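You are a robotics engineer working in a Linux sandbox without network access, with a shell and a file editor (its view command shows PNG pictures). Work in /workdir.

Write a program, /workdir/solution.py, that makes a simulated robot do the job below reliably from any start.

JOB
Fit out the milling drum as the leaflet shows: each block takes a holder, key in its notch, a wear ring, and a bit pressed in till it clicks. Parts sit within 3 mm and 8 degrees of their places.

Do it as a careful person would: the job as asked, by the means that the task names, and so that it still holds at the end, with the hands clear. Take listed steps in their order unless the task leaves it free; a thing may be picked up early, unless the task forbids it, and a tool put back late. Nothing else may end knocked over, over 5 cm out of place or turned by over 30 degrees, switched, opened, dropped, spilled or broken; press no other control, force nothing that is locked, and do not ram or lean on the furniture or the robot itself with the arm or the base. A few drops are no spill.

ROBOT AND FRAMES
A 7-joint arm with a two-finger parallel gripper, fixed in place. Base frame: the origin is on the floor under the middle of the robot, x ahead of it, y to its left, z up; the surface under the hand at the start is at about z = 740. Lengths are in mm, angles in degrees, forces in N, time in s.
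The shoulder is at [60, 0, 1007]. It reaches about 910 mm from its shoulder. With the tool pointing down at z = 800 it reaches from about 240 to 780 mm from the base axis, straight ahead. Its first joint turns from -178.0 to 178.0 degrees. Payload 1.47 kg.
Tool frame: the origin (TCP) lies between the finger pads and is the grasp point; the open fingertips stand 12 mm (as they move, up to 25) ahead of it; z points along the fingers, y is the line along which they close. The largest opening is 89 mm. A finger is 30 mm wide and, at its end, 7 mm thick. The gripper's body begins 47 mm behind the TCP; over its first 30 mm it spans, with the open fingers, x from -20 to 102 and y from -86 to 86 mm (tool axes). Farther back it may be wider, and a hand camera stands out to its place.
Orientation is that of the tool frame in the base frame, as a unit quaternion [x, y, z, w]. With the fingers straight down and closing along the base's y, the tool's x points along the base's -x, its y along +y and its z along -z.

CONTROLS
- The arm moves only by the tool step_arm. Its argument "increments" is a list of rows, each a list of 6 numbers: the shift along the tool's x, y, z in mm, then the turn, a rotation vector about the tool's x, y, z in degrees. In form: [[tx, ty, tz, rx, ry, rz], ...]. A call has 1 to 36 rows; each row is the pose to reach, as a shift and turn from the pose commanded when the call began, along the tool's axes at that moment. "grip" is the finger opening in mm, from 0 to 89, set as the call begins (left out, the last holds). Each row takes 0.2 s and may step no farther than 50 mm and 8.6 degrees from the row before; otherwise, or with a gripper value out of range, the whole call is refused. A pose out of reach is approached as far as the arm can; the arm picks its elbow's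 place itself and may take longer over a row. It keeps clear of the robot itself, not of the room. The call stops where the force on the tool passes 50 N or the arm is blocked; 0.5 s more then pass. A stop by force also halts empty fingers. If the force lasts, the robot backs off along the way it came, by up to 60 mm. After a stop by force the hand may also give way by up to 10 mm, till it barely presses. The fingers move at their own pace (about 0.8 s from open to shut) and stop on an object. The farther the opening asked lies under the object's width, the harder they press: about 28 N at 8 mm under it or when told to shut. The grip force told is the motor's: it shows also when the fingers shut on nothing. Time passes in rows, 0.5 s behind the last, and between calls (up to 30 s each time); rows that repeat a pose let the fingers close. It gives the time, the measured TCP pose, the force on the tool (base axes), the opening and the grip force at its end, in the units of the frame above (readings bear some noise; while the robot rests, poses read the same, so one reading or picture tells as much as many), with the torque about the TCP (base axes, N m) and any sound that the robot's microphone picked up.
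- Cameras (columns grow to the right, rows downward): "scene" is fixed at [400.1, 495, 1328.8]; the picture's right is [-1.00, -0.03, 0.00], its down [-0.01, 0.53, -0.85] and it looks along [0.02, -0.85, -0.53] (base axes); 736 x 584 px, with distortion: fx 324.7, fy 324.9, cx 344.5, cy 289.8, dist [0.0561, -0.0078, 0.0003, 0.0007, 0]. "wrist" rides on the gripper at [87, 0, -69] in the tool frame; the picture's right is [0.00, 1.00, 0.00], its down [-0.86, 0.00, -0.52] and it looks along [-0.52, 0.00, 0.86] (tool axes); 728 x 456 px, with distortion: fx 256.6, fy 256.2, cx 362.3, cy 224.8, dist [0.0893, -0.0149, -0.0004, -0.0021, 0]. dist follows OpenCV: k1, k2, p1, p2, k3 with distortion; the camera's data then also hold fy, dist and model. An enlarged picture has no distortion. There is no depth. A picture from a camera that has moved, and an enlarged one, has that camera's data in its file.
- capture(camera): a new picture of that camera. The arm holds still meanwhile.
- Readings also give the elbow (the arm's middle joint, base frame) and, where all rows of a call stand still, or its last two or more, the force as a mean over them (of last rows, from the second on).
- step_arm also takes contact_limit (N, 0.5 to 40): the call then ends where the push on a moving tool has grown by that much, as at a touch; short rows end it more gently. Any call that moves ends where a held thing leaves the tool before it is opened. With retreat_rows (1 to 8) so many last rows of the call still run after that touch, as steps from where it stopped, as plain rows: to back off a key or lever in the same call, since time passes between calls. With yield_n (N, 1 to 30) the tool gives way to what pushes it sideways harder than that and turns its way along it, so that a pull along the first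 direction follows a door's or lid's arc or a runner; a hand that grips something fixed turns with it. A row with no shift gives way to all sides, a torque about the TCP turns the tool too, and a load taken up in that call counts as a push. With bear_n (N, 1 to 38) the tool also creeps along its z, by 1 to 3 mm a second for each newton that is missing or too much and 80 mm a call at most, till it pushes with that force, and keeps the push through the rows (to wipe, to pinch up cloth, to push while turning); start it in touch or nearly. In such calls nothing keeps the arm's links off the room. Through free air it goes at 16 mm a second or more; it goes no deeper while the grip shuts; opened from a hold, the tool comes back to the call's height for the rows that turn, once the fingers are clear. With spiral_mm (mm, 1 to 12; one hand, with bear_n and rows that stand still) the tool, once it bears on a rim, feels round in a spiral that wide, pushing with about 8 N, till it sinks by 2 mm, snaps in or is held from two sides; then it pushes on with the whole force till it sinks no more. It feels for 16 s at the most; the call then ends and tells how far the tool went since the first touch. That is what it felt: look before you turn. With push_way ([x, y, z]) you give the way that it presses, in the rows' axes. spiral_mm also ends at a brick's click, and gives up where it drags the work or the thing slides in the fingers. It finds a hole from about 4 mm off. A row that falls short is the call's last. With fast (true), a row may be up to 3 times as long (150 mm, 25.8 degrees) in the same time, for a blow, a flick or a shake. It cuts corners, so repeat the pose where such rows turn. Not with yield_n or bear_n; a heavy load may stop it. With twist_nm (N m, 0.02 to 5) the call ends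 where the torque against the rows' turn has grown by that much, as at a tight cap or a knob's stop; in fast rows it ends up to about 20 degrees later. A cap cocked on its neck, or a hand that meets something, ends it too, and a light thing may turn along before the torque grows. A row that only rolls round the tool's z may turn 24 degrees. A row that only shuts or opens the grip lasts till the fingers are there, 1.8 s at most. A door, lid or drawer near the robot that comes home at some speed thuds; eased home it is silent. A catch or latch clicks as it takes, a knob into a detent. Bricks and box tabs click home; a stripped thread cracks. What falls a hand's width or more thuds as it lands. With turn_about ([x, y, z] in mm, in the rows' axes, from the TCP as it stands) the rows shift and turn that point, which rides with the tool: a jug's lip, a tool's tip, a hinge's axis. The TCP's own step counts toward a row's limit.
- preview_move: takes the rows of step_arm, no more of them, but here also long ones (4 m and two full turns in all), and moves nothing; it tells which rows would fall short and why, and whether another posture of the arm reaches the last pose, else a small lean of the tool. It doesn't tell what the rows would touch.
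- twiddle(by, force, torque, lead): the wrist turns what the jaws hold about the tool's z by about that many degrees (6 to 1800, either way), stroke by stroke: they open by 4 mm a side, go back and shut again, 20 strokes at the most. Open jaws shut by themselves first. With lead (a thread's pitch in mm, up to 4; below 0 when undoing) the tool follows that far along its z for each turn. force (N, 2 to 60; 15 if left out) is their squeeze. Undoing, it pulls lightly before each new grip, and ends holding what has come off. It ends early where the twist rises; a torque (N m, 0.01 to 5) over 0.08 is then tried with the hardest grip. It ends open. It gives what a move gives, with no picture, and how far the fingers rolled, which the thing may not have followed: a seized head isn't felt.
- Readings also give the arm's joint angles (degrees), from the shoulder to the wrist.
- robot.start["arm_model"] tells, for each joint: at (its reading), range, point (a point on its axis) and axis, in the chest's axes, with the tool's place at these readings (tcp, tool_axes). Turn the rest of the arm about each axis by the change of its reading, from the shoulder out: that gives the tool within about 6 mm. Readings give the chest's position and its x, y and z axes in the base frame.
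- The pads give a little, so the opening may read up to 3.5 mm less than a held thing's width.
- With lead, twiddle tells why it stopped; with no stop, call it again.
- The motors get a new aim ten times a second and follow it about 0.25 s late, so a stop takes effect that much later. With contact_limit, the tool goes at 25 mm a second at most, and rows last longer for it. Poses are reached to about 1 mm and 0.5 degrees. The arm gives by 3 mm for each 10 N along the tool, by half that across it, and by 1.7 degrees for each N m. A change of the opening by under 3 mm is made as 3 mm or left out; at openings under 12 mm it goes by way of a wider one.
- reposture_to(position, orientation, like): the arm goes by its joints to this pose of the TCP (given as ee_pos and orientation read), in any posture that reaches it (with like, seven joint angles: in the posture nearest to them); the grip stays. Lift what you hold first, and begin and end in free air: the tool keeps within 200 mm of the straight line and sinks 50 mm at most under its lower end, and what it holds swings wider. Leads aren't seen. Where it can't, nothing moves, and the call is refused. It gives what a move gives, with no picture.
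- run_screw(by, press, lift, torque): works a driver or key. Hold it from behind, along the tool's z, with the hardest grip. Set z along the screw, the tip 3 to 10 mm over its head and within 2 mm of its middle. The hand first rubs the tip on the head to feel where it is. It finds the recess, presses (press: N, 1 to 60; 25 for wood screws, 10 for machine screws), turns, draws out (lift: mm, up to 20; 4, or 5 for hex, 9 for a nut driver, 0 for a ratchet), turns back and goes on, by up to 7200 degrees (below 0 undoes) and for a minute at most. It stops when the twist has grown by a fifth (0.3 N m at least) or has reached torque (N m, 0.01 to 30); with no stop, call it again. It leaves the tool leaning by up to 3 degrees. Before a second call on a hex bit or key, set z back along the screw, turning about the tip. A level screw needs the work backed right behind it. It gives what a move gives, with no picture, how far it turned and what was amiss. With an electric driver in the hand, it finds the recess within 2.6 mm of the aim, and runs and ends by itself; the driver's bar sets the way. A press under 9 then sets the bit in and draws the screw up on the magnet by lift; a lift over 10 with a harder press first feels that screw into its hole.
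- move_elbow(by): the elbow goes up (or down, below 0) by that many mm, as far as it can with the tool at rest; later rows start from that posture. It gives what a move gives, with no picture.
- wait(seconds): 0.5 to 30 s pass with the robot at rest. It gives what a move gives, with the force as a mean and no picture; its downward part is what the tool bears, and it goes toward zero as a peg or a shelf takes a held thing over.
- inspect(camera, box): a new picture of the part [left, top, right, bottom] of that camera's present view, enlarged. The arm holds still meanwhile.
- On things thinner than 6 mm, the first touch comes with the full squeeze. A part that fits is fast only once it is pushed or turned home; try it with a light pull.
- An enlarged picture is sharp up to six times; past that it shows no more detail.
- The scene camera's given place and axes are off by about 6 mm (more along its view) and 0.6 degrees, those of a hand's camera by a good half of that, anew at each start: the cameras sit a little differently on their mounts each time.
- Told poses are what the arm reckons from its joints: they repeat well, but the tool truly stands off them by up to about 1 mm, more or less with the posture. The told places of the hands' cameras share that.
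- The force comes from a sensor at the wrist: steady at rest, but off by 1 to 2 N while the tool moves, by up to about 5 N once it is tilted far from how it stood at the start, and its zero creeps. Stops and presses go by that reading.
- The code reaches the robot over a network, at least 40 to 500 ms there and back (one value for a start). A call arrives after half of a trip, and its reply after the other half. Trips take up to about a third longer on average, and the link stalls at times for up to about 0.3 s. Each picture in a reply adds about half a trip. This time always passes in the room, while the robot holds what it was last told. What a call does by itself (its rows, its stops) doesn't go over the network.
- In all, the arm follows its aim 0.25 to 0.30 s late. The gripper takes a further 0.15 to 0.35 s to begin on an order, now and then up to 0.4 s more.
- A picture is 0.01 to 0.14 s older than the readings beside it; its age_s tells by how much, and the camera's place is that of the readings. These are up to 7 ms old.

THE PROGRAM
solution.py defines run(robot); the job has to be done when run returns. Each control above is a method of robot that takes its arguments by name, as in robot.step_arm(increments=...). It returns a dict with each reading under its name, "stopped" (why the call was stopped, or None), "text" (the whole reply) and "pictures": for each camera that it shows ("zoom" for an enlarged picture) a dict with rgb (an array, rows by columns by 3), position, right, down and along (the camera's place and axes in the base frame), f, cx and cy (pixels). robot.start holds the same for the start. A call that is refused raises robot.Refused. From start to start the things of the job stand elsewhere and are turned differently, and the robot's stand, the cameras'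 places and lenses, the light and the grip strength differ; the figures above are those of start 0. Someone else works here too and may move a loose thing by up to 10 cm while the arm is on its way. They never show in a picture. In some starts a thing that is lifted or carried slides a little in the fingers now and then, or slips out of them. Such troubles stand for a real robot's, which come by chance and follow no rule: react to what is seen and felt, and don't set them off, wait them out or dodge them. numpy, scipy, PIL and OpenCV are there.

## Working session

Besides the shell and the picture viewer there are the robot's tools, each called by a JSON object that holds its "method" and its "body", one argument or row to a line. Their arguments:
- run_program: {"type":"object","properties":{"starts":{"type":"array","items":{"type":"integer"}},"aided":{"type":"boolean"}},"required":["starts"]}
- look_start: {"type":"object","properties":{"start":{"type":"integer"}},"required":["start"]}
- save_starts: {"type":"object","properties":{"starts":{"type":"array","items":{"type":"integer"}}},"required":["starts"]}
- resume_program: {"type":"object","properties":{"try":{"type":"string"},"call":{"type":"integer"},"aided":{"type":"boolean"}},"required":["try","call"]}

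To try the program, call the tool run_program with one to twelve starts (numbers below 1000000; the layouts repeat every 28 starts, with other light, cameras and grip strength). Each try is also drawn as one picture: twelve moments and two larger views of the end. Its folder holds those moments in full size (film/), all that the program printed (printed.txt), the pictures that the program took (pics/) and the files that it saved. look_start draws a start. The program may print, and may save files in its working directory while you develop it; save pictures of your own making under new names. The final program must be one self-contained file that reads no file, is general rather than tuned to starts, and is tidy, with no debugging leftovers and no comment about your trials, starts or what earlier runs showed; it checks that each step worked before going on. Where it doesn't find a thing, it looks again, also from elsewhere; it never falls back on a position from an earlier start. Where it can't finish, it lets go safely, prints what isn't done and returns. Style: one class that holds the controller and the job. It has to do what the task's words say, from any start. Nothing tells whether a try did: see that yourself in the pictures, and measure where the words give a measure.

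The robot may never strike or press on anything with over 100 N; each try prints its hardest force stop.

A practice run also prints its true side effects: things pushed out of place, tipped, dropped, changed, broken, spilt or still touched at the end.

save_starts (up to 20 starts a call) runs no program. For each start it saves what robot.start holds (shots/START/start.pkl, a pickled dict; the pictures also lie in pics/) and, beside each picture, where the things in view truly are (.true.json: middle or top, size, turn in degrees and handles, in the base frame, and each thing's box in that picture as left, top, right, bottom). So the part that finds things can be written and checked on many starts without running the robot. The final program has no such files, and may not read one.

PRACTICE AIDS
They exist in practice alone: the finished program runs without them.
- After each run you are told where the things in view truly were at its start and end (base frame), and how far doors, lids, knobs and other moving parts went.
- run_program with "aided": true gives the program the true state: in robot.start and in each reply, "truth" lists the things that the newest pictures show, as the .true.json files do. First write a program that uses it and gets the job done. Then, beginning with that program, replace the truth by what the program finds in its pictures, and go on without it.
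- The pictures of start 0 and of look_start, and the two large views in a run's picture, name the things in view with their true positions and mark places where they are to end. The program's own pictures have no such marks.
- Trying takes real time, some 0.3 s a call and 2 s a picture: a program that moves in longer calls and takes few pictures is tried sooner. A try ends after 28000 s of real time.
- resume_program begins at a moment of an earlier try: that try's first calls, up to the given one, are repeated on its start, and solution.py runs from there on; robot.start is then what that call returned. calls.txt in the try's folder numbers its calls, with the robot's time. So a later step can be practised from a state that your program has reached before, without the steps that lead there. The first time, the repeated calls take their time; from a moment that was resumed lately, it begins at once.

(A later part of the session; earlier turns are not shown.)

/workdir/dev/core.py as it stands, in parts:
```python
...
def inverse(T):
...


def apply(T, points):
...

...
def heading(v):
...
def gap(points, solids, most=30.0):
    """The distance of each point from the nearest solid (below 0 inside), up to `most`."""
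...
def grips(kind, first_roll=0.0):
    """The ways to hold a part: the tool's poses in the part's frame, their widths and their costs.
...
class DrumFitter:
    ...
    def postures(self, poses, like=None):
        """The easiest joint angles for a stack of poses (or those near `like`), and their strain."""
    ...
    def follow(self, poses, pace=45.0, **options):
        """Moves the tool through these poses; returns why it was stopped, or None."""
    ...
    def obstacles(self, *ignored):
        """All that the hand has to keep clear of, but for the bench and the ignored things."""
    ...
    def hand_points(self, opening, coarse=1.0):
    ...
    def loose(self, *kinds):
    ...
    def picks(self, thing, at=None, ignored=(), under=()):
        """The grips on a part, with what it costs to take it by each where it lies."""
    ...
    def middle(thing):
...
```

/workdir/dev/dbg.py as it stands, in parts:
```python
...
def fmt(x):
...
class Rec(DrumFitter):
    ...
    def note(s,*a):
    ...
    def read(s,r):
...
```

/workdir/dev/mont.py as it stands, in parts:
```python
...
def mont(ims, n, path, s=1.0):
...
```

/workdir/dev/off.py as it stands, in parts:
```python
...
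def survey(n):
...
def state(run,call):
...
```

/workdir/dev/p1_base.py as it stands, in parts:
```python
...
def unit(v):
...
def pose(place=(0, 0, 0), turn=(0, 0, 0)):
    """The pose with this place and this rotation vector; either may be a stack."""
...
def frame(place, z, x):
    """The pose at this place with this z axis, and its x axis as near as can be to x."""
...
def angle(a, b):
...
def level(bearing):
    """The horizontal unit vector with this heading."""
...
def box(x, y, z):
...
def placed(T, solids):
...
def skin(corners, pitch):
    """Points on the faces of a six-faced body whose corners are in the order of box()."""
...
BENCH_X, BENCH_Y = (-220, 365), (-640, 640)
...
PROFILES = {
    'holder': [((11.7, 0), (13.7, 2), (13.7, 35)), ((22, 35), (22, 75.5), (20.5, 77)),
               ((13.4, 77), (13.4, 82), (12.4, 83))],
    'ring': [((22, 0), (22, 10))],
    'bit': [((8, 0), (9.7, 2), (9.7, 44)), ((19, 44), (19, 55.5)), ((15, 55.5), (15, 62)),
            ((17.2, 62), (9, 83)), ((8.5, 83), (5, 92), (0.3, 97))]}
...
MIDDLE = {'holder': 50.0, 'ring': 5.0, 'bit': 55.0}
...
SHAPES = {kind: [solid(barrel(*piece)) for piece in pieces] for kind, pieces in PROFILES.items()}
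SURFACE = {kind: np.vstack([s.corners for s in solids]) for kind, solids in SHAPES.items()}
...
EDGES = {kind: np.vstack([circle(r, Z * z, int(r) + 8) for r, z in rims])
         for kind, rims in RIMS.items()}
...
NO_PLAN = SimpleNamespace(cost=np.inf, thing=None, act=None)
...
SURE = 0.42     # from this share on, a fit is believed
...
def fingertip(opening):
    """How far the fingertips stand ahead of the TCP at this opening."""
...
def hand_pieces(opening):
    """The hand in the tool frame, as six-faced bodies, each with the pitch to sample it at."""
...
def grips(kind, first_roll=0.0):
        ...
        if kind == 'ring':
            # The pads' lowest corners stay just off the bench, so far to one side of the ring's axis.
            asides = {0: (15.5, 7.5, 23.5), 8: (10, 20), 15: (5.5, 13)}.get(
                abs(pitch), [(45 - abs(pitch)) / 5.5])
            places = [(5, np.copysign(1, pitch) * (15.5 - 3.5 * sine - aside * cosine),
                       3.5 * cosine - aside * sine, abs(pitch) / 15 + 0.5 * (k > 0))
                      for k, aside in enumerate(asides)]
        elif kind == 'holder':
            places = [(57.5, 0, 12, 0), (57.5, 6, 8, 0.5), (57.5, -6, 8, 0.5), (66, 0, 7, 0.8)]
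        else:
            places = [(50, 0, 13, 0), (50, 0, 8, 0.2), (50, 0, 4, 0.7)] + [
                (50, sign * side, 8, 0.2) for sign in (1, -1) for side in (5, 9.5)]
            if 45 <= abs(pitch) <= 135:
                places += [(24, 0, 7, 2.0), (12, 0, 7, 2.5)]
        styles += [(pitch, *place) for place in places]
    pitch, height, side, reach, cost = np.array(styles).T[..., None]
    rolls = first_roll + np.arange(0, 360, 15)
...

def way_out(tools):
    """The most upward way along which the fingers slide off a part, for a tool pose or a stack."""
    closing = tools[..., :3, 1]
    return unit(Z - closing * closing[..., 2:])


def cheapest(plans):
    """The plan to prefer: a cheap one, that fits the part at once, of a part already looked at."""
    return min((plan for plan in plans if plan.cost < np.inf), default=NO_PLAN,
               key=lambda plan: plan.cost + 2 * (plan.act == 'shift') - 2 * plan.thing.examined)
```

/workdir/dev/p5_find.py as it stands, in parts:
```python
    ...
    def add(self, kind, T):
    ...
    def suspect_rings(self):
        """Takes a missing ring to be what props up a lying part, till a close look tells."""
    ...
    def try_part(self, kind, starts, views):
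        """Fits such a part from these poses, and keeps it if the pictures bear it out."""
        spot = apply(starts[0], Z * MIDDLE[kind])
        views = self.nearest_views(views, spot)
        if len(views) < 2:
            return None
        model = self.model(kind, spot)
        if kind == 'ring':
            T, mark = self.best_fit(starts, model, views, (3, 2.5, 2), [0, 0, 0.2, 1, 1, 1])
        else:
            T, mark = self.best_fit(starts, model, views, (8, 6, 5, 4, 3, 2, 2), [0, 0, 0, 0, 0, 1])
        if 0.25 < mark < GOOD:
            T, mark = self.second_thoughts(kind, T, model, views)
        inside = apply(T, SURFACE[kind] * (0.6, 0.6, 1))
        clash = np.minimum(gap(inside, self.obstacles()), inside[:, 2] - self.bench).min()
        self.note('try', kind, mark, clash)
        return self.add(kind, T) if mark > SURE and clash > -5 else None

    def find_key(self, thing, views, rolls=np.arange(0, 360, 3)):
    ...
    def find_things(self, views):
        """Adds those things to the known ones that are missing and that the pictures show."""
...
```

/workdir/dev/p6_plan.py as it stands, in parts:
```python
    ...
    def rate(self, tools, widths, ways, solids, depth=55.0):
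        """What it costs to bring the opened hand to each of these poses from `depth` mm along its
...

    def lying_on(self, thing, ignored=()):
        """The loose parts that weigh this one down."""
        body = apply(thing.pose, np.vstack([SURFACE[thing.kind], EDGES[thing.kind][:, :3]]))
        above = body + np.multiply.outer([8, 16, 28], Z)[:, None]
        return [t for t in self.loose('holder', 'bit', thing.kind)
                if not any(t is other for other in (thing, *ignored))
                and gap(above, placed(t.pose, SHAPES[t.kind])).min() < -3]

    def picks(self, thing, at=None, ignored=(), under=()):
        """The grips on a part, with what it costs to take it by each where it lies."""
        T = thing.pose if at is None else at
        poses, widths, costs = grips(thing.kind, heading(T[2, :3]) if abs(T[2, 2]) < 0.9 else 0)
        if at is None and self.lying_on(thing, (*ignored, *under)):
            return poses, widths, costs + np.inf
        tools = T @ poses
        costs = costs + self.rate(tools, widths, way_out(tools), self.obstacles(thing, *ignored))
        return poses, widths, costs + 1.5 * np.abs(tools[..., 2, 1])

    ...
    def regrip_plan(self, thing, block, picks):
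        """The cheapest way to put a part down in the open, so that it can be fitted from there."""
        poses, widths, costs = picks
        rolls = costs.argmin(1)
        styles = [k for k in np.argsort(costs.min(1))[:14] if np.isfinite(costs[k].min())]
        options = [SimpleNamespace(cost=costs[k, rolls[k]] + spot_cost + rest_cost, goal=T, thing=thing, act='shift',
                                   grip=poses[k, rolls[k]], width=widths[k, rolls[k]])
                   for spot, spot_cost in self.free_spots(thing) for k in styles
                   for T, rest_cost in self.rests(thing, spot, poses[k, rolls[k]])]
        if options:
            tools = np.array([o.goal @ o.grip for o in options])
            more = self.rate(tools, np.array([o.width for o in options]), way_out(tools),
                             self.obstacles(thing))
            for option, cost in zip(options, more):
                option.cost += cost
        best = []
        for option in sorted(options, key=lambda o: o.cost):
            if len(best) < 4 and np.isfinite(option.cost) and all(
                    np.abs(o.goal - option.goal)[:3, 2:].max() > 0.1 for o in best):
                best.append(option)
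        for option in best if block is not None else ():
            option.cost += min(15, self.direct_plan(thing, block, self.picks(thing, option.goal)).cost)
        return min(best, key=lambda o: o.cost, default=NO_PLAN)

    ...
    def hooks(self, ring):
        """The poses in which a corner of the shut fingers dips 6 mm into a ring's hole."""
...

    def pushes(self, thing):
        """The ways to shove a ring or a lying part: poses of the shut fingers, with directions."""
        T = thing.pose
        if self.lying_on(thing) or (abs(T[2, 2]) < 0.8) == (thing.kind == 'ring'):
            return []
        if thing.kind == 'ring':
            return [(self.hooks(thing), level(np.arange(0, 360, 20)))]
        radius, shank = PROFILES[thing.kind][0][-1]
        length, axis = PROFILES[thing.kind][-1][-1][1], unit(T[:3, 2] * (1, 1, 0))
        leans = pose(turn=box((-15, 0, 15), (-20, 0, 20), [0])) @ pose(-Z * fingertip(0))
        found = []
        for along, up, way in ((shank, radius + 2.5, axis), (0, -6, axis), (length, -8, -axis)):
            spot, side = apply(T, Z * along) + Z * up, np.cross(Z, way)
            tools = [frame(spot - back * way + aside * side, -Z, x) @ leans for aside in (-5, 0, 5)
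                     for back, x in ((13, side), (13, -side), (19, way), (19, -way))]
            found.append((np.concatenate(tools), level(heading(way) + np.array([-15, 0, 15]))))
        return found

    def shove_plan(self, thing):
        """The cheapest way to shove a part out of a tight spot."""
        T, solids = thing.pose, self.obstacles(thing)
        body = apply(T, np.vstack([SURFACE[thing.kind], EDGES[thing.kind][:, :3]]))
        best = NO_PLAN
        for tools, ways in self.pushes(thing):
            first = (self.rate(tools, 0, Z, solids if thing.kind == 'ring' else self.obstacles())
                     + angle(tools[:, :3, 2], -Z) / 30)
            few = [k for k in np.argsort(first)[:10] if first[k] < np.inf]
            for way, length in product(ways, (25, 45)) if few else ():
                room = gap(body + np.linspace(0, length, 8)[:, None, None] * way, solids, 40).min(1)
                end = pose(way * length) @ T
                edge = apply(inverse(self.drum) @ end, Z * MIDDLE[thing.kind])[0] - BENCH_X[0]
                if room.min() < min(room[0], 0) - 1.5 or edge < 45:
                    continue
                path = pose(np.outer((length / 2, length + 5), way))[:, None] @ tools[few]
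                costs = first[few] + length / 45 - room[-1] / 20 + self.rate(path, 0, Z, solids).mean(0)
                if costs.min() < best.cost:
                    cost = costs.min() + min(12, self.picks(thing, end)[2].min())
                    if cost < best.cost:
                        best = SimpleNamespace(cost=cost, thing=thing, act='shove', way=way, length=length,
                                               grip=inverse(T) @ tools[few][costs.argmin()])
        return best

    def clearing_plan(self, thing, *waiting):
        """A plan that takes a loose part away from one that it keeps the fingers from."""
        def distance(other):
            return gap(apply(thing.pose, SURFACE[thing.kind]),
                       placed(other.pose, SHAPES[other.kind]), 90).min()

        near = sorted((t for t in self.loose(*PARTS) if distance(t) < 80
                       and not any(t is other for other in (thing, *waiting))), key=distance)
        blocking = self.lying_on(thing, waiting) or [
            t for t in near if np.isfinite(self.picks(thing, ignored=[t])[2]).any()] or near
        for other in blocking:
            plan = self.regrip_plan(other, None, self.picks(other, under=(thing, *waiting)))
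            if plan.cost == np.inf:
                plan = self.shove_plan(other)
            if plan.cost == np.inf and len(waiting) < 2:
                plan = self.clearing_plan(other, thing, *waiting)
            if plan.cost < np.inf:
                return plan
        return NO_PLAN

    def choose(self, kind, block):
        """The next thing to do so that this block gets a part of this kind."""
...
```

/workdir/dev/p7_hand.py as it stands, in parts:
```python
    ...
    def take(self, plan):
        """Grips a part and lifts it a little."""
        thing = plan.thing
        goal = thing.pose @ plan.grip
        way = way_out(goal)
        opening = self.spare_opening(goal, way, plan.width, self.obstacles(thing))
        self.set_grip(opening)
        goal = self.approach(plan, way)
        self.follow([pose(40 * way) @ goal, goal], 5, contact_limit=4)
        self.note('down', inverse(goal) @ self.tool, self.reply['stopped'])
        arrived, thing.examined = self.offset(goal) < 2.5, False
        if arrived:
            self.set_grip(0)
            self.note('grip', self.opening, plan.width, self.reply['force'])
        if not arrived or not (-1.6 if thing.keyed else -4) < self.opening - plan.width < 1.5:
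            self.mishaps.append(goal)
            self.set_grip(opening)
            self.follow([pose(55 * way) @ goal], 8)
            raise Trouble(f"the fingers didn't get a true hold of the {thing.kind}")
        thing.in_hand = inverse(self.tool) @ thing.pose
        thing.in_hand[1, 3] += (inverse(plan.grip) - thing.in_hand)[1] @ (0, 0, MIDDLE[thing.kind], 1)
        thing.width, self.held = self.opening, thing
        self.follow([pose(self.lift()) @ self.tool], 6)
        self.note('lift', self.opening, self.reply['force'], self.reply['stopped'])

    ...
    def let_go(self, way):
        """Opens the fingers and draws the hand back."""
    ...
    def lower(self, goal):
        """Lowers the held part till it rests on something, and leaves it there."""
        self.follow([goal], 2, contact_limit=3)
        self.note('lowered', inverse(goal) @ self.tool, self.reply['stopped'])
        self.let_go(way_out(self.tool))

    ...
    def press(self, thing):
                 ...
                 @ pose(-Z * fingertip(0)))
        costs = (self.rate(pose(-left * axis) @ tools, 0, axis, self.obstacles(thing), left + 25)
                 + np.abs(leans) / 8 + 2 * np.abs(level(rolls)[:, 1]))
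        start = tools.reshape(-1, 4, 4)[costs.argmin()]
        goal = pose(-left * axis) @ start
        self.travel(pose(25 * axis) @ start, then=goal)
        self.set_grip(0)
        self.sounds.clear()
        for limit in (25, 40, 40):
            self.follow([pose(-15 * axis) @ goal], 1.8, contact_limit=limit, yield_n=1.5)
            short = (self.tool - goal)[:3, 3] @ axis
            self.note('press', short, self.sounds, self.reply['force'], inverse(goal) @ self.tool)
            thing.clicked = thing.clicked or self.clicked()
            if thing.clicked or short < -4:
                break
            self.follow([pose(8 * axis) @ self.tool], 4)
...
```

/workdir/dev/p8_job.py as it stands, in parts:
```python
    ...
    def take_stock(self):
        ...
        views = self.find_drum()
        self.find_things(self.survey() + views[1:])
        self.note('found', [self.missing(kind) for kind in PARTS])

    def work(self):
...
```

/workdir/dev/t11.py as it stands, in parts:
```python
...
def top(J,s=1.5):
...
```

```bash
cd /workdir/dev; python3 s.py 023 2 6 31 | cut -c1-135; cat t11.py
```

```text
# 023_start2
   ( 76 [76 v27] plan fit holder at [322. 259. 741.] tilt 0 cost 0.9 pitch 15 w44 goal [534. 59. 829.] 0.9 )
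[88 v29] in hand 0.68 [1.4 0. -3.2][-0.3 -0.7 0. ]
   ( 110 [110 v34] plan fit holder at [582. 365. 741.] tilt 0 cost 0.8 pitch 15 w44 goal [502. 139. 840.] 0.9 )
[119] heard thud
[119] STOP the held thing left the tool; the commanded pose is now the measured one
[119 v35] !!! the holder slipped out of the fingers
[148 v44] refit holder 0.05 [-10. 1.7 -0.3][1.7 6.3 0. ]
[148 v44] second thoughts 0.09 [-1.6 -0.2 104.8][-175.9 0.1 1.4]
[148 v44] !!! the holder isn't where it was
[175 v52] plan shift holder at [606. 523. 763.] tilt 90 cost 13.1 pitch -150 w44 goal [383. -492. 762.] 0.0
[190 v54] in hand 0.62 [-2.3 -0. 0.4][-0.7 7. 0.3]
[207 v57] refit holder 0.78 [-2.1 -5.8 0.7][-1. 1.6 0. ]
   ( 213 [213 v58] plan fit holder at [387. -495. 763.] tilt 90 cost 1.8 pitch 30 w44 goal [502. 139. 840.] 0.9 )
[227 v60] in hand 0.67 [1.9 -0.2 0.4][0.6 -20.3 0.2]
[252 v66] key 7.74 0.00
[252 v66] plan shove holder at [709. 400. 763.] tilt 90 cost 13.0 pitch -110 [13. 43. 0.]
[257 v67] shoved [14. 47. -1.] [-0.2, 0.2, -0.4] None
[265 v68] short [-3.5 -2.6 2.6][0.4 -0.1 -0.2] [52. 66. -13. 51. -38. 44. 27.]
[269 v70] refit holder 0.17 [2.3 4.5 0.2][3. 0.1 0. ]
[269 v70] second thoughts 0.79 [0.3 0.1 -1.6][-22.8 10.5 -145.8]
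[271 v71] plan shove holder at [721. 441. 763.] tilt 90 cost 12.5 pitch -110 [15. 20. 0.]
[276 v72] shoved [18. 24. 1.] [-0.5, 0.1, 0.1] None
[277 v72] !!! found no way to take a holder
[286 v76] !!! found no way to take a holder
[294 v80] !!! found no way to take a holder
[302 v84] !!! found no way to take a holder
[310 v88] !!! found no way to take a holder
[318 v92] !!! found no way to take a holder
   ( 352 [352 v102] plan fit ring at [553. -167. 741.] tilt 2 cost 0.5 pitch 0 w44 goal [543. -21. 889.] 1.0 )
[364 v104] in hand 0.77 [2.1 0.5 -1.3][0.1 -3.4 -0. ]
   ( 378 [378 v107] plan fit ring at [379. -282. 740.] tilt 0 cost 1.2 pitch 0 w44 goal [505. 59. 900.] 0.9 )
[383 v108] refit ring 0.01 [-0. 0. 0.][0. -0. -0.]
[383 v108] !!! the ring isn't where it was
   ( 460 [460 v128] plan fit bit at [348. -207. 759.] tilt 89 cost 3.1 pitch 75 w38 goal [552. -21. 856.] 1.0 )
[475 v130] push [-1.4 -0.2 1.9][-0.3 1. 0.6] 2.93 [-4.3, 0.5, 8.7] False
[494 v133] plan shove bit at [659. -270. 760.] tilt 90 cost 1.3 pitch -90 [19. 41. 0.]
[501 v134] shoved [21. 45. 0.] [0.1, -1.0, -0.2] None
   ( 511 [511 v136] plan fit bit at [675. -232. 760.] tilt 89 cost 2.1 pitch 75 w38 goal [517. 59. 869.] 0.9 )
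[526 v138] push [-1.4 1.8 2.7][1.4 1.6 0.4] 3.05 [-6.7, 0.7, 8.3] False
   ( 543 [543 v141] plan fit bit at [545. -204. 759.] tilt 90 cost 5.7 pitch 90 w38 goal [481. 139. 878.] 0.9 )
[557 v143] push [-0.8 2.3 11.7][2.1 1. -0.2] 11.40 [-9.3, 0.7, 7.5] False
# 023_start6
   ( 66 [50 v20] plan fit holder at [88. 542. 741.] tilt 0 cost 0.4 pitch 0 w44 goal [448. 421. 815.] 1.0 )
[75 v25] short [46.8 -2.8 -0.6][-0.1 -0.1 -0.3] [110. -16. 1. 157. -72. 36. 84.]
   ( 115 [115 v34] plan fit holder at [167. 696. 741.] tilt 0 cost 0.6 pitch 15 w44 goal [290. 490. 840.] 0.9 )
[127 v36] in hand 0.61 [1. 0.4 -6.4][0.1 0.7 0. ]
   ( 204 [204 v51] plan fit ring at [301. 289. 741.] tilt 1 cost 2.0 pitch 0 w44 goal [433. 406. 889.] 1.0 )
[210] STOP stopped in row 5: the held thing left the tool; the commanded pose is now the measured one
[210 v52] !!! the ring slipped out of the fingers
   ( 228 [228 v58] plan fit ring at [407. 119. 741.] tilt 1 cost 1.3 pitch 0 w44 goal [433. 406. 889.] 1.0 )
[236 v59] grip 0.00 44.00 [-0.4, 0.2, 0.8]
[238 v59] !!! the fingers didn't get a true hold of the ring
[246 v61] refit ring 0.01 [1.1 -0.7 -0.5][0.2 0. 0. ]
[246 v61] second thoughts 0.03 [-1.2 1. -4.2][13.3 -18.2 0.4]
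[246 v61] !!! the ring isn't where it was
[265 v67] refit ring 0.02 [0.3 0.9 1. ][2. -2.3 -0. ]
[265 v67] second thoughts 0.05 [1. -1.1 8.4][-11.6 16.7 0.2]
[265 v67] !!! the ring isn't where it was
   ( 305 [305 v83] plan fit ring at [302. 287. 741.] tilt 1 cost 2.0 pitch 0 w44 goal [349. 435. 901.] 0.9 )
[316 v85] in [0.6 0.5 1.3][0.2 -0.1 0.4] [-0.5, -0.5, 1.2]
   ( 327 [327 v88] plan fit ring at [450. 58. 741.] tilt 1 cost 0.6 pitch 0 w44 goal [265. 464. 908.] 0.9 )
[338] heard thud
[338] STOP the held thing left the tool; the commanded pose is now the measured one
[338 v89] !!! the ring slipped out of the fingers
   ( 374 [374 v99] plan fit ring at [548. 66. 741.] tilt 2 cost 0.8 pitch 0 w44 goal [265. 464. 908.] 0.9 )
[385 v101] in hand 0.74 [1.5 0.8 -3.7][-0. -2.3 -0. ]
[399 v104] refit ring 0.02 [0.2 0. 0.5][2.4 2.9 -0. ]
[399 v104] second thoughts 0.02 [0.6 -1. 3.3][5.2 -12. -0.2]
[399 v104] !!! the ring isn't where it was
   ( 435 [417 v110] plan fit ring at [500. 212. 741.] tilt 0 cost 0.6 pitch 0 w44 goal [180. 492. 912.] 0.8 )
[446 v115] refit ring 0.01 [-0.2 -0.5 -0.2][1.2 -0.5 0. ]
[446 v115] second thoughts 0.02 [0.1 -0.4 6.3][-2.8 0.5 0. ]
[446 v115] !!! the ring isn't where it was
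[464 v121] plan shift bit at [602. 116. 754.] tilt 77 cost 3.8 pitch -60 w38 goal [700. -53. 759.] 0.0
[470] STOP stopped in row 6: the held thing left the tool; the commanded pose is now the measured one
[470 v122] !!! the bit slipped out of the fingers
[489 v128] plan shift bit at [600. 117. 753.] tilt 77 cost 3.8 pitch -60 w38 goal [700. -53. 759.] 0.0
   ( 529 [513 v132] plan fit ring at [646. 139. 741.] tilt 0 cost 0.5 pitch 0 w44 goal [433. 406. 889.] 1.0 )
[552 v141] refit bit 0.49 [0.1 0.6 -3.1][0.6 -0.2 0. ]
[552 v141] second thoughts 0.81 [-0.2 -0.5 -2.1][0.3 1.4 157.3]
   ( 552 [552 v141] plan fit bit at [703. -56. 760.] tilt 90 cost 2.1 pitch 75 w38 goal [440. 413. 856.] 1.0 )
[564 v143] in hand 0.83 [5.6 1.1 -1.2][0.3 0.7 -0. ]
[569 v144] push [-1.1 1.1 1.1][1.5 0.6 0.4] 0.67 [-1.9, -2.5, 9.4] False
[588 v147] plan shift bit at [552. 365. 760.] tilt 89 cost 6.9 pitch -90 w38 goal [655. 87. 759.] 0.0
[599 v149] in hand 0.79 [-3.3 0.6 3.1][-0. 3.4 -0. ]
[613 v151] refit bit 0.80 [2.2 -1.3 -3.5][-0.8 0.4 -0. ]
   ( 613 [613 v151] plan fit bit at [658. 89. 760.] tilt 89 cost 2.2 pitch 60 w38 goal [358. 445. 869.] 0.9 )
[622] heard thud
[622] STOP stopped in row 6: the held thing left the tool; the commanded pose is now the measured one
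[622 v152] !!! the bit slipped out of the fingers
   ( 655 [655 v162] plan fit bit at [660. 86. 760.] tilt 89 cost 2.2 pitch 60 w38 goal [358. 445. 869.] 0.9 )
[671 v164] push [-0.9 -0.2 2.6][0.1 0.7 -0.2] 3.49 [-1.3, -3.8, 9.5] False
[689 v167] plan shift bit at [418. 242. 759.] tilt 88 cost 7.4 pitch -75 w38 goal [661. -8. 759.] 0.0
[713 v171] refit bit 0.54 [1.3 -3.8 -2.5][-0.7 1.1 -0. ]
[713 v171] second thoughts 0.82 [3.5 0.7 -0.7][-1.2 -0.6 158.7]
   ( 713 [713 v171] plan fit bit at [658. -14. 760.] tilt 89 cost 2.2 pitch 60 w38 goal [276. 475. 878.] 0.9 )
[725 v173] in hand 0.81 [5.7 0.6 -0.2][0.2 1.9 0. ]
[730 v174] push [-0.2 1.9 3.9][1.3 0.5 0.5] 4.34 [-5.6, -5.6, 10.8] False
[739] STOP stopped in row 21: the force on the tool passed its limit at 50 N (the readings are from after the stop); the
[749 v177] plan shove bit at [453. 486. 760.] tilt 89 cost 13.7 pitch 69 [-15. 20. 0.]
[756 v178] shoved [-19. 24. 0.] [0.8, -0.5, 0.8] None
[765 v180] refit bit 0.26 [-7.6 -9. 1.7][-5.9 5.3 -0. ]
[765 v180] second thoughts 0.79 [-5.1 0.9 8. ][0.2 1.5 0.5]
[765 v180] plan shove bit at [441. 498. 760.] tilt 89 cost 7.6 pitch -0 [-16. 20. 0.]
[772 v181] shoved [-18. 24. 0.] [1.1, -0.5, 1.5] None
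[779 v183] refit bit 0.30 [-4.2 -1.7 1.9][-2.6 2.4 0. ]
[779 v183] second thoughts 0.77 [-12.7 1.2 4.9][0.8 7.4 -0.1]
[779 v183] !!! found no way to take a bit
[789 v187] !!! found no way to take a bit
[797 v191] !!! found no way to take a bit
[805 v195] !!! found no way to take a bit
[813 v199] !!! found no way to take a bit
[821 v203] !!! found no way to take a bit
# 023_start31
[49 v20] key 7.17 0.00
   ( 209 [194 v50] plan fit ring at [432. -37. 740.] tilt 1 cost 1.3 pitch 0 w44 goal [643. -19. 888.] 1.0 )
[217 v55] refit ring 0.01 [-0.1 -1.4 1.1][0.2 1.6 0. ]
[217 v55] second thoughts 0.02 [-0. 1.2 4.3][-7.9 -22.7 0.7]
[217 v55] !!! the ring isn't where it was
   ( 236 [236 v61] plan fit ring at [476. -355. 740.] tilt 0 cost 0.7 pitch 0 w44 goal [605. 61. 900.] 0.9 )
[248 v63] in [0.7 -0.1 1.7][0.2 0. -0.3] [-0.6, -0.9, -0.9]
[249 v63] on [0.7 -0.2 1.6][0. -0. 0.1] [-5.9, -2.0, 5.7]
[261 v66] refit ring 0.00 [-1.3 -2. 0.9][-0.5 -1.5 -0. ]
[261 v66] second thoughts 0.01 [-0. -4. -7.6][18.3 -1.7 -0.3]
[261 v66] !!! the ring isn't where it was
   ( 298 [279 v72] plan fit ring at [641. -381. 741.] tilt 1 cost 0.9 pitch 0 w44 goal [565. 140. 907.] 0.9 )
[307 v77] refit ring 0.00 [0.2 -0.1 2. ][-0.3 1.7 0. ]
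[307 v77] second thoughts 0.00 [0.1 1.2 4. ][0.3 0. 0. ]
[307 v77] !!! the ring isn't where it was
[322 v83] plan shift bit at [554. -111. 759.] tilt 89 cost 5.0 pitch -75 w38 goal [575. -403. 759.] 0.0
[346 v87] refit ring 0.05 [-0.1 -0.5 0.8][7.5 2.2 -0. ]
[346 v87] second thoughts 0.10 [-1.3 6. 9.6][-10.7 -3.7 0.4]
[346 v87] !!! the ring isn't where it was
[364 v93] plan shift bit at [467. -158. 754.] tilt 79 cost 5.2 pitch -60 w38 goal [563. -124. 759.] 0.0
   ( 429 [429 v106] plan fit bit at [565. -122. 759.] tilt 89 cost 2.1 pitch 75 w38 goal [653. -19. 856.] 1.0 )
[443 v108] in [-0.1 0.2 24.2][0.2 0.1 -0.3] [1.6, 0.5, -6.4]
[444 v108] push [-0.4 1.4 6.5][2.2 0.7 -0.2] 4.24 [-3.5, -0.1, 8.9] False
   ( 463 [463 v111] plan fit bit at [541. -233. 759.] tilt 89 cost 2.2 pitch 60 w38 goal [618. 61. 868.] 0.9 )
[480 v113] push [-1.1 1. 4.2][0.5 0.6 0. ] 4.30 [-5.7, 0.6, 8.6] False
[498 v116] refit bit 0.79 [3.9 -1.2 -3.3][-0.7 -0.1 -0. ]
   ( 498 [498 v116] plan fit bit at [580. -406. 759.] tilt 89 cost 2.2 pitch 60 w38 goal [581. 141. 877.] 0.9 )
[514 v118] push [-0.5 -1.8 3.5][-1.1 -0.2 0.6] 4.04 [-8.8, 1.0, 8.5] False
[534 v121] plan shift bit at [770. -135. 760.] tilt 90 cost 7.5 pitch -105 w38 goal [486. -460. 759.] 0.0
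[559 v125] refit bit 0.49 [-4.2 -2.1 0.1][0.1 0.1 -0. ]
[559 v125] second thoughts 0.79 [-2.6 1.4 0.3][-0.5 -0.1 13.9]
   ( 578 [559 v125] plan fit bit at [491. -465. 760.] tilt 90 cost 2.2 pitch 75 w38 goal [544. 220. 883.] 0.8 )
[584 v128] press -0.04 [''] [-2.0, -1.2, 1.1] [1.7 -0.8 0. ][-1.9 -1.6 -0.1]
from off import *
def top(J,s=1.5):
    im=np.full((int(680/s),int(1240/s),3),255,'u1'); B=inverse(J.drum)
    px=lambda P:np.c_[(620-P[:,1])/s,(400-P[:,0])/s]
    L=[(x,(200,200,200)) for x in placed(J.drum,DRUM)]
    for t in J.things: L+=[(x,dict(holder=(60,60,60),ring=(0,170,0),bit=(40,80,255)).get(t.kind,(200,150,90))) for x in placed(t.pose,SHAPES[t.kind]+SHAPES['key']*t.keyed)]
    for x,c in sorted(L,key=lambda e:e[0].corners[:,2].max()):
        h=cv2.convexHull((px(apply(B,x.corners))*16).astype('i4')); cv2.fillConvexPoly(im,h,c,cv2.LINE_AA,4); cv2.polylines(im,[h],True,(0,0,0),1,cv2.LINE_AA,4)
    for k in PARTS:
        for i,t in enumerate(J.loose(k)):
            p=px(apply(B@t.pose,[Z*MIDDLE[k]]))[0]; cv2.putText(im,f'{k[0]}{i}',(int(p[0]+14),int(p[1]-10)),0,0.5,(255,0,0),1,cv2.LINE_AA)
    r=px(apply(B,J.shoulder[None]))[0]
    for R in(300,700): cv2.circle(im,(int(r[0]),int(r[1])),int(R/s),(255,160,160),1)
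    im[int(620/s)]=0
    return im
if __name__=='__main__':
  ims=[]
  for n in map(int,sys.argv[1:]):
    J=scene(n); J.things=pickle.load(open(f'cache/k{n}.pkl','rb')); im=top(J); cv2.putText(im,str(n),(5,30),0,1,(255,0,255),2); ims.append(im)
  mont(ims,2,'/workdir/view/a.png')
```

```bash
cd /workdir/dev; cat > top.py <<'E'
"""top.py RUN:state ..."""
from t11 import *
ims=[]
for a in sys.argv[1:]:
    r,c=a.split(':'); J=state(r,int(c)); im=top(J,1.7); cv2.putText(im,a,(5,20),0,0.6,(255,0,255),2); ims.append(im)
mont(ims,2,'/workdir/view/a.png')
E
python3 top.py 023_start2:252 023_start2:277 023_start6:749 023_start6:779 023_start31:209 023_start31:298; sed -n '/== state 713/,/== state 749/p' ../runs/023_start6/log.txt | cut -c1-220; sed -n 730,742p ../runs/023_start6/calls.txt
```

```text
== state 713 bit 2 t=1438
[713 v171] plan fit bit at [658. -14. 760.] tilt 89 cost 2.2 pitch 60 w38 goal [276. 475. 878.] 0.9
[718 v172] refit bit 0.80 [-0.2  0.2  0.2][-0.1 -0.1  0. ]
[719 v172] down [-0.1  0.3 -0.6][-0.  -0.2 -0.2] None
[720 v172] grip 37.20 38.00 [-1.0, 0.4, 4.0]
[721 v172] lift 37.20 [-0.2, 0.4, -1.9] None
[725 v173] in hand 0.81 [ 5.7  0.6 -0.2][0.2 1.9 0. ]
[727 v174] in hand 0.78 [-0.2  0.1  1.3][-0.2  0.7 -0. ]
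[727 v174] seat 0.76 [0.2 0.8 0.1][-0. -0.  0.]
[729 v174] in [-0.4  0.5 19.8][0.1 0.3 0.2] [-0.1, 0.3, -1.8]
[730 v174] push [-0.2  1.9  3.9][1.3 0.5 0.5] 4.34 [-5.6, -5.6, 10.8] False
[733 v175] refit bit 0.70 [-0.2  0.  -0.4][ 0.2 -0.1  0. ]
== state 733 bit 2 t=1482
[739] heard snap
[739] STOP stopped in row 21: the force on the tool passed its limit at 50 N (the readings are from after the stop); the 
[739 v175] press -0.13 ['snap'] [-0.7, -1.2, 2.4] [ 0.2 -0.7  0.1][ 0.  -0.3 -0.1]
== state 740 bit 3 t=1498
[749 v177] refit bit 0.81 [-0.   1.2  0.2][ 0.6  0.2 -0. ]
== state 749 bit 3 t=1513
730 1482.8 s inspect
731 1484.6 s step_arm
732 1486.4 s reposture_to
733 1488.2 s reposture_to
734 1489.3 s step_arm
735 1491.2 s step_arm
736 1496.2 s step_arm
737 1497.7 s step_arm
738 1501.3 s step_arm
739 1503.2 s reposture_to
740 1505.0 s reposture_to
741 1506.6 s step_arm
742 1507.0 s inspect
```

View /workdir/view/a.png

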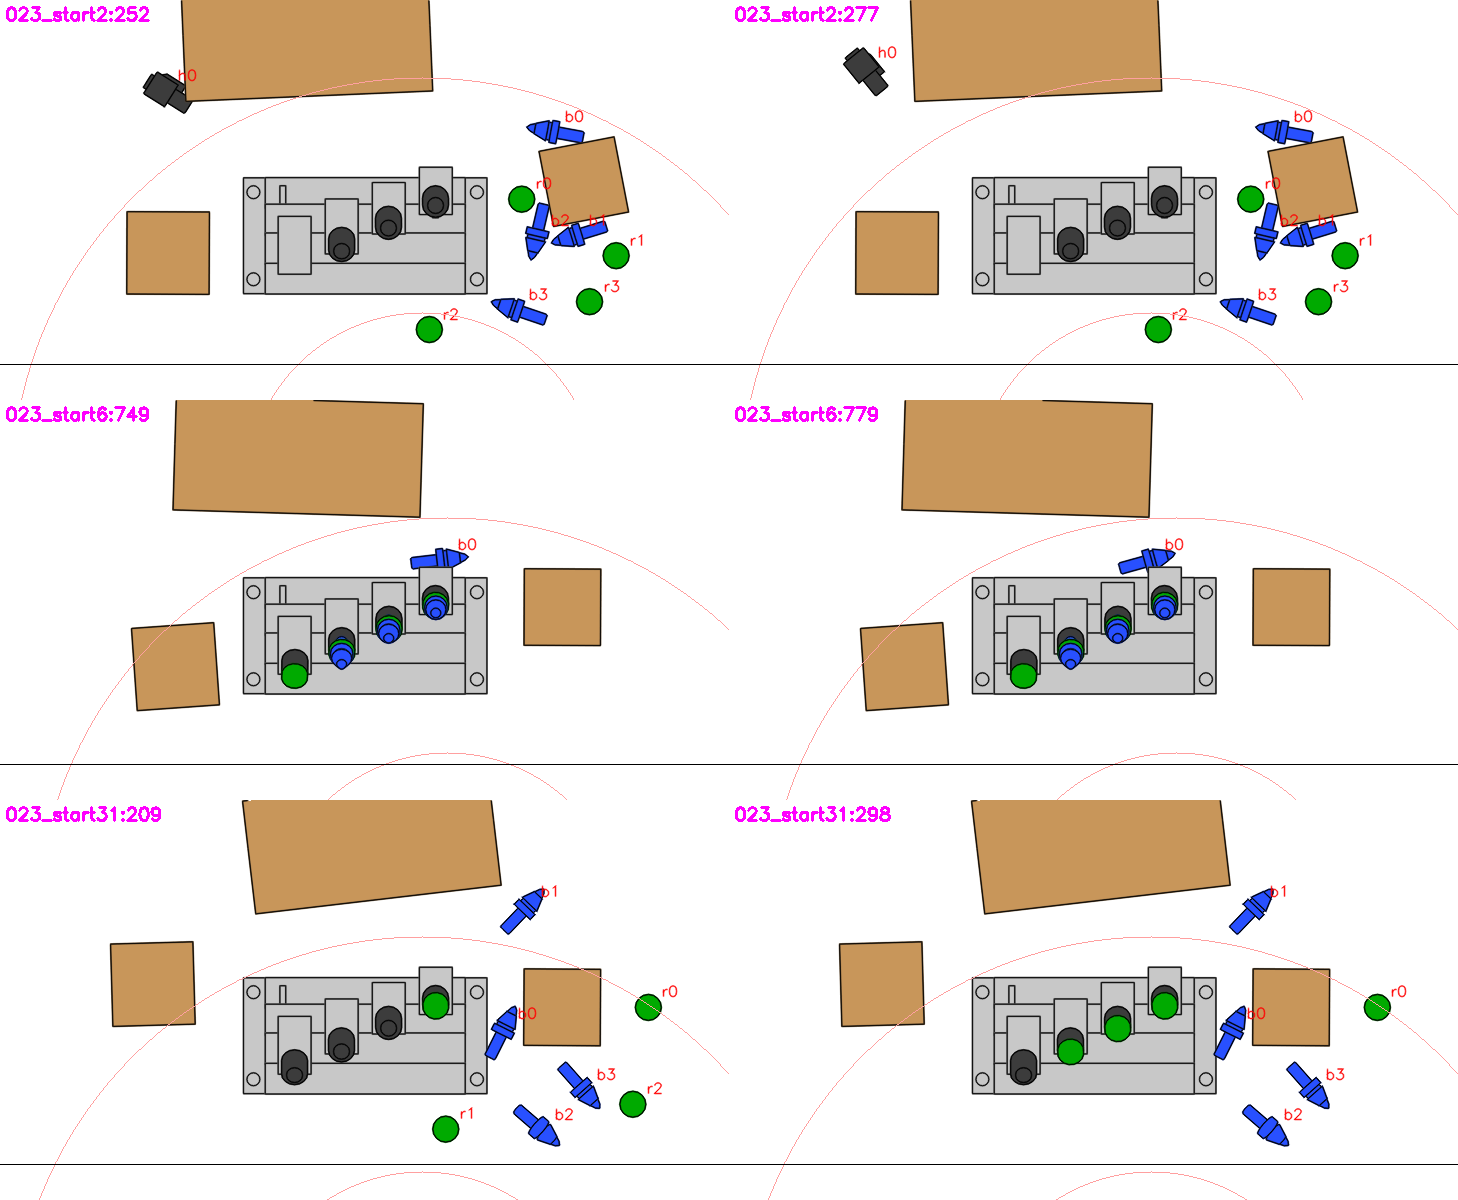

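```bash
cd /workdir/dev; cat > t17.py <<'E'
from off import *
from dbg import fmt
def why(J,t):
    T=t.pose; P,W,C=grips(t.kind,heading(T[2,:3]) if abs(T[2,2])<0.9 else 0); tools=(T@P).reshape(-1,4,4); W=(W+0*C).ravel(); S=J.obstacles(t)
    up=np.flatnonzero(tools[:,2,2]<-0.2); out=[]
    st=J.postures(tools[up])[1]
    for k,s in zip(up,st):
        w=apply(tools[k],J.hand_points(W[k]+8)); m=np.where(J.hand_points(W[k]+8)[:,2]<-35,6,0)
        g=gap(w,S,16)-m; a=(w[:,2]-J.bench-m).min(); d=-P.reshape(-1,4,4)[k][2,:3]
        out.append((min(g.min(),a),g.min(),a,s,np.degrees(np.arctan2(d[0],d[2])),W[k],np.degrees(np.arcsin(tools[k][2,1])),*J.hand_points(W[k]+8)[g.argmin()]))
    out=np.array(out); print(' reachable',np.isfinite(out[:,3]).sum(),'of',len(out),'; roomy',(out[:,0]>0.5).sum())
    o=out[np.isfinite(out[:,3])]; print(o[np.argsort(-o[:,0])[:4]].round(1))
if __name__=='__main__':
  for run,call,kind in (('023_start2',252,'holder'),('023_start2',277,'holder'),('023_start6',749,'bit')):
    J=state(run,call); t=J.loose(kind)[0]; p=J.picks(t); print(run,call,apply(inverse(J.drum),J.middle(t)),np.isfinite(p[2]).sum(),p[2].min()); why(J,t)
    if kind=='bit':
        J.things=[x for x in J.things if x.block is None]; print('empty drum',J.picks(t)[2].min()); why(J,t)
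E
python3 t17.py; python3 vv.py 023_start6 2 0.8 176 177 178 179
```

```text
023_start2 252 [245.81 342.23  22.59] 0 inf
 reachable 213 of 808 ; roomy 20
[[  -2.     2.2   -2.     0.7 -105.    44.    30.    -7.    77.   -48.1]
 [  -2.6    4.    -2.6    0.8 -105.    44.    30.    -7.    77.   -48.1]
 [  -3.4   -1.2   -3.4    0.5 -120.    44.    30.    -7.    66.   -38.5]
 [  -4.2   -1.7   -4.2    1.5 -135.    44.    30.    -7.    66.   -38.5]]
023_start2 277 [284.94 392.17  22.3 ] 0 inf
 reachable 86 of 808 ; roomy 21
[[   2.4    5.6    2.4    1.3 -135.    44.    15.    -7.    77.   -48.1]
 [  -2.7   -2.7   -2.2    1.9 -150.    44.    15.   -28.1   52.   -74. ]
 [  -3.1   -3.1    2.3    1.8 -150.    44.    15.    -7.    77.   -48.1]
 [  -4.4    3.3   -4.4    1.3 -135.    44.    15.    -7.    77.   -48.1]]
023_start6 749 [ 129.54 -133.11   19.63] 0 inf
 reachable 1060 of 1706 ; roomy 0
[[ -6.8  -6.8  -5.6   0.4  30.   38.   -0.   15.5 -30.5   1.7]
 [ -8.4  -8.4  -2.7   0.5  30.   38.   15.   15.5 -23.    1.7]
 [ -8.7  -8.7  -7.    0.  -45.   38.  -30.  -15.5  23.   -5.6]
 [ -8.7  -8.7  -4.7   0.5  30.   38.   15.   15.5 -23.   -1.9]]
empty drum inf
 reachable 1060 of 1706 ; roomy 0
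[[ -6.8  -6.8  -5.6   0.4  30.   38.   -0.   15.5 -30.5   1.7]
 [ -8.4  -8.4  -2.7   0.5  30.   38.   15.   15.5 -23.    1.7]
 [ -8.7  -8.7  -7.    0.  -45.   38.  -30.  -15.5  23.   -5.6]
 [ -8.7  -8.7  -7.    0.8  45.   38.   30.   15.5 -23.   -5.6]]
```

View /workdir/view/a.png

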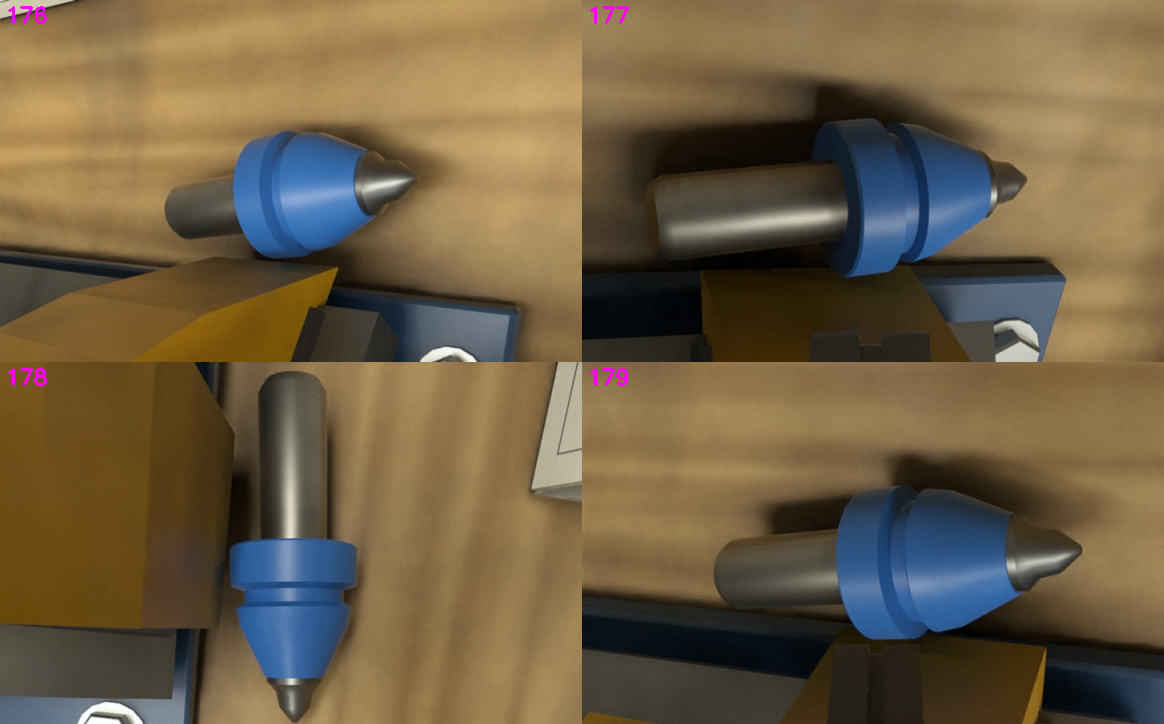

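```bash
cd /workdir/dev; cat > ed.py <<'E'
def sub(f,a,b):
    s=open(f).read(); assert s.count(a)>=1,(f,a); open(f,'w').write(s.replace(a,b,1))
def between(f,a,b,new):
    s=open(f).read(); i=s.index(a); j=s.index(b,i); open(f,'w').write(s[:i]+new+s[j:])
E
python3 - <<'E'
from ed import *
sub('p1_base.py',"places = [(57.5, 0, 12, 0), (57.5, 6, 8, 0.5), (57.5, -6, 8, 0.5), (66, 0, 7, 0.8)]",
"""places = [(57.5, 0, 12, 0), (57.5, 6, 8, 0.5), (57.5, -6, 8, 0.5), (66, 0, 7, 0.8),
                      (55, 0, 4, 1.5)]""")
between('p1_base.py',"def way_out(","def cheapest(",'''def ways_out(tools):
    """Two ways along which the fingers slide off a part: the most upward one, and straight back."""
    closing = tools[..., :3, 1]
    return np.array([unit(Z - closing * closing[..., 2:]), -tools[..., :3, 2]])


''')
sub('p6_plan.py',"""    def lying_on(""",'''    def rate_grips(self, tools, widths, solids):
        """What it costs to bring the opened hand to each of these poses, by either way."""
        upward, backward = ways_out(tools)
        costs, widths = self.rate(tools, widths, upward, solids), np.broadcast_to(widths, tools.shape[:-2])
        other = np.isinf(costs) & (angle(upward, backward) > 10)
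        if other.any():
            costs[other] = 1 + self.rate(tools[other], widths[other], backward[other], solids)
        return costs

    def way_out(self, tool, width, solids):
        """The better way for the opened hand to come to this pose or to leave it."""
        ways = ways_out(tool)
        return ways[np.argmin(self.rate(np.array([tool, tool]), width, ways, solids) + (0, 1))]

    def lying_on(''')
sub('p6_plan.py',"self.rate(tools, widths, way_out(tools), self.obstacles(thing, *ignored))","self.rate_grips(tools, widths, self.obstacles(thing, *ignored))")
sub('p6_plan.py',"""            more = self.rate(tools, np.array([o.width for o in options]), way_out(tools),
                             self.obstacles(thing))
""","""            more = self.rate_grips(tools, [o.width for o in options], self.obstacles(thing))
""")
sub('p7_hand.py',"        way = way_out(goal)\n","        way = self.way_out(goal, plan.width, self.obstacles(thing))\n")
sub('p7_hand.py',"self.let_go(way_out(self.tool))","self.let_go(self.way_out(self.tool, self.opening, self.obstacles()))")
between('p6_plan.py',"    def pushes(","    def clearing_plan(",'''    def pushes(self, thing):
        """The ways to shove a ring or a lying part: poses of the shut fingers, the directions to
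        push in, and a cost for how unsure the outcome is."""
        T = thing.pose
        if self.lying_on(thing) or (abs(T[2, 2]) < 0.8) == (thing.kind == 'ring'):
            return []
        if thing.kind == 'ring':
            return [(self.hooks(thing), level(np.arange(0, 360, 20)), 0)]
        radius, shank = PROFILES[thing.kind][0][-1]
        length, axis = PROFILES[thing.kind][-1][-1][1], unit(T[:3, 2] * (1, 1, 0))
        side, own = np.cross(Z, axis), placed(T, SHAPES[thing.kind] + SHAPES['key'] * thing.keyed)
        leans = pose(turn=box((-35, -15, 0, 15, 35), (-40, -20, 0, 20, 40), [0])) @ pose(-Z * fingertip(0))
        fingers = np.vstack([skin(c, 5) for c, _ in hand_pieces(0)[:8:4]])
        backs = np.arange(10, 70, 3)
        found = []
        for along, up, way, cost in (
                (0, -6, axis, 0), (shank, radius + 2.5, axis, 1), (50, -10, side, 2), (50, -10, -side, 2),
                (length, -8, -axis, 6 * (thing.kind == 'bit'))):
            spot, across = apply(T, Z * along) + Z * up, np.cross(Z, way)
            tools = np.concatenate([frame(spot + aside * across, -Z, x) @ leans
                                    for aside in (-5, 0, 5) for x in (across, -across, way, -way)])
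            tools = pose(np.outer(spot[2] - apply(tools, fingers)[..., 2].min(1), Z)) @ tools
            tools = tools[np.isfinite(self.postures(tools)[1])]
            if len(tools):
                clear = gap(apply(pose(-np.outer(backs, way))[:, None] @ tools, fingers), own, 5).min(-1) > 4
                tools = pose(-np.outer(backs[clear.argmax(0)], way)) @ tools
                found.append((tools, level(heading(way) + np.array([-15, 0, 15])), cost))
        return found

    def tightness(self, spot, solids):
        """How hemmed in or out of the way this spot is for the hand."""
        reach = np.linalg.norm((spot - self.shoulder)[:2])
        return ((90 - gap(spot + np.outer((0, 40, 80), Z), solids, 90)).mean() / 12
                + max(0, reach - 700, 300 - reach) / 30)

    def shove_plan(self, thing):
        """The cheapest way to shove a part out of a tight spot."""
        T, solids = thing.pose, self.obstacles(thing)
        body = apply(T, np.vstack([SURFACE[thing.kind], EDGES[thing.kind][:, :3]]))
        options = []
        for tools, ways, unsure in self.pushes(thing):
            first = (self.rate(tools, 0, Z, solids if thing.kind == 'ring' else self.obstacles())
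                     + angle(tools[:, :3, 2], -Z) / 30 + unsure)
            few = [k for k in np.argsort(first)[:16] if first[k] < np.inf]
            for way, length in product(ways, (20, 40, 65, 95)) if few else ():
                room = gap(body + np.linspace(0, length, 12)[:, None, None] * way, solids, 10).min(1)
                end = self.middle(thing) + way * length
                edge = apply(inverse(self.drum), end)[0] - BENCH_X[0]
                if room.min() < min(room[0], 0) - 1.5 or edge < 45 + 30 * unsure:
                    continue
                path = pose(np.outer(np.linspace(0, length + 5, length // 25 + 2)[1:], way))[:, None] @ tools[few]
                costs = first[few] + self.rate(path, 0, Z, solids).mean(0)
                options.append(SimpleNamespace(
                    cost=costs.min() + length / 45 + self.tightness(end, solids), thing=thing,
                    act='shove', way=way, length=length, grip=inverse(T) @ tools[few][costs.argmin()]))
        best = NO_PLAN
        for option in sorted(options, key=lambda o: o.cost)[:16]:
            if option.cost < best.cost:
                option.cost += min(12, self.picks(thing, pose(option.way * option.length) @ T)[2].min())
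                best = min(best, option, key=lambda o: o.cost)
        return best

''')
# ring duplicates
sub('p5_find.py',"""        self.note('try', kind, mark, clash)
        return self.add(kind, T) if mark > SURE and clash > -5 else None
""","""        known = any(np.linalg.norm(self.middle(t) - apply(T, Z * MIDDLE[kind])) < 20
                    for t in self.things if t.kind == kind)
        self.note('try', kind, mark, clash)
        return self.add(kind, T) if mark > SURE and clash > -5 and not known else None
""")
sub('p8_job.py',"""        self.find_things(self.survey() + views[1:])
""","""        self.find_things(self.survey() + views[1:])
        self.suspect_rings()
""")
sub('p7_hand.py',"""        for limit in (25, 40, 40):
            self.follow([pose(-15 * axis) @ goal], 1.8, contact_limit=limit, yield_n=1.5)
""","""        for limit, depth in ((25, 7), (38, 13), (40, 15)):
            self.follow([pose(-depth * axis) @ goal], 1.5, contact_limit=limit, yield_n=1.5)
""")
E
./build.sh; cat > t17.py <<'E'
from off import *
from dbg import fmt
for run,call,kind in (('023_start2',252,'holder'),('023_start2',277,'holder'),('023_start6',749,'bit'),('023_start6',779,'bit')):
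    J=state(run,call); t0=time.time()
    try: print(run,call,fmt(J.choose(kind,3)),round(time.time()-t0))
    except Trouble as e: print(e,round(time.time()-t0))
E
python3 t17.py
```

```text
023_start2 252 shove holder at [709. 400. 763.] tilt 90 cost 16.2 pitch -110 [12. 38.  0.] 6
023_start2 277 shove holder at [736. 461. 762.] tilt 90 cost 22.8 pitch -128 [12. 16.  0.] 5
023_start6 749 shove bit at [453. 486. 760.] tilt 89 cost 21.1 pitch -109 [18. -8. -0.] 14
023_start6 779 shove bit at [422. 504. 759.] tilt 89 cost 20.2 pitch -0 [19. -5. -0.] 10
```

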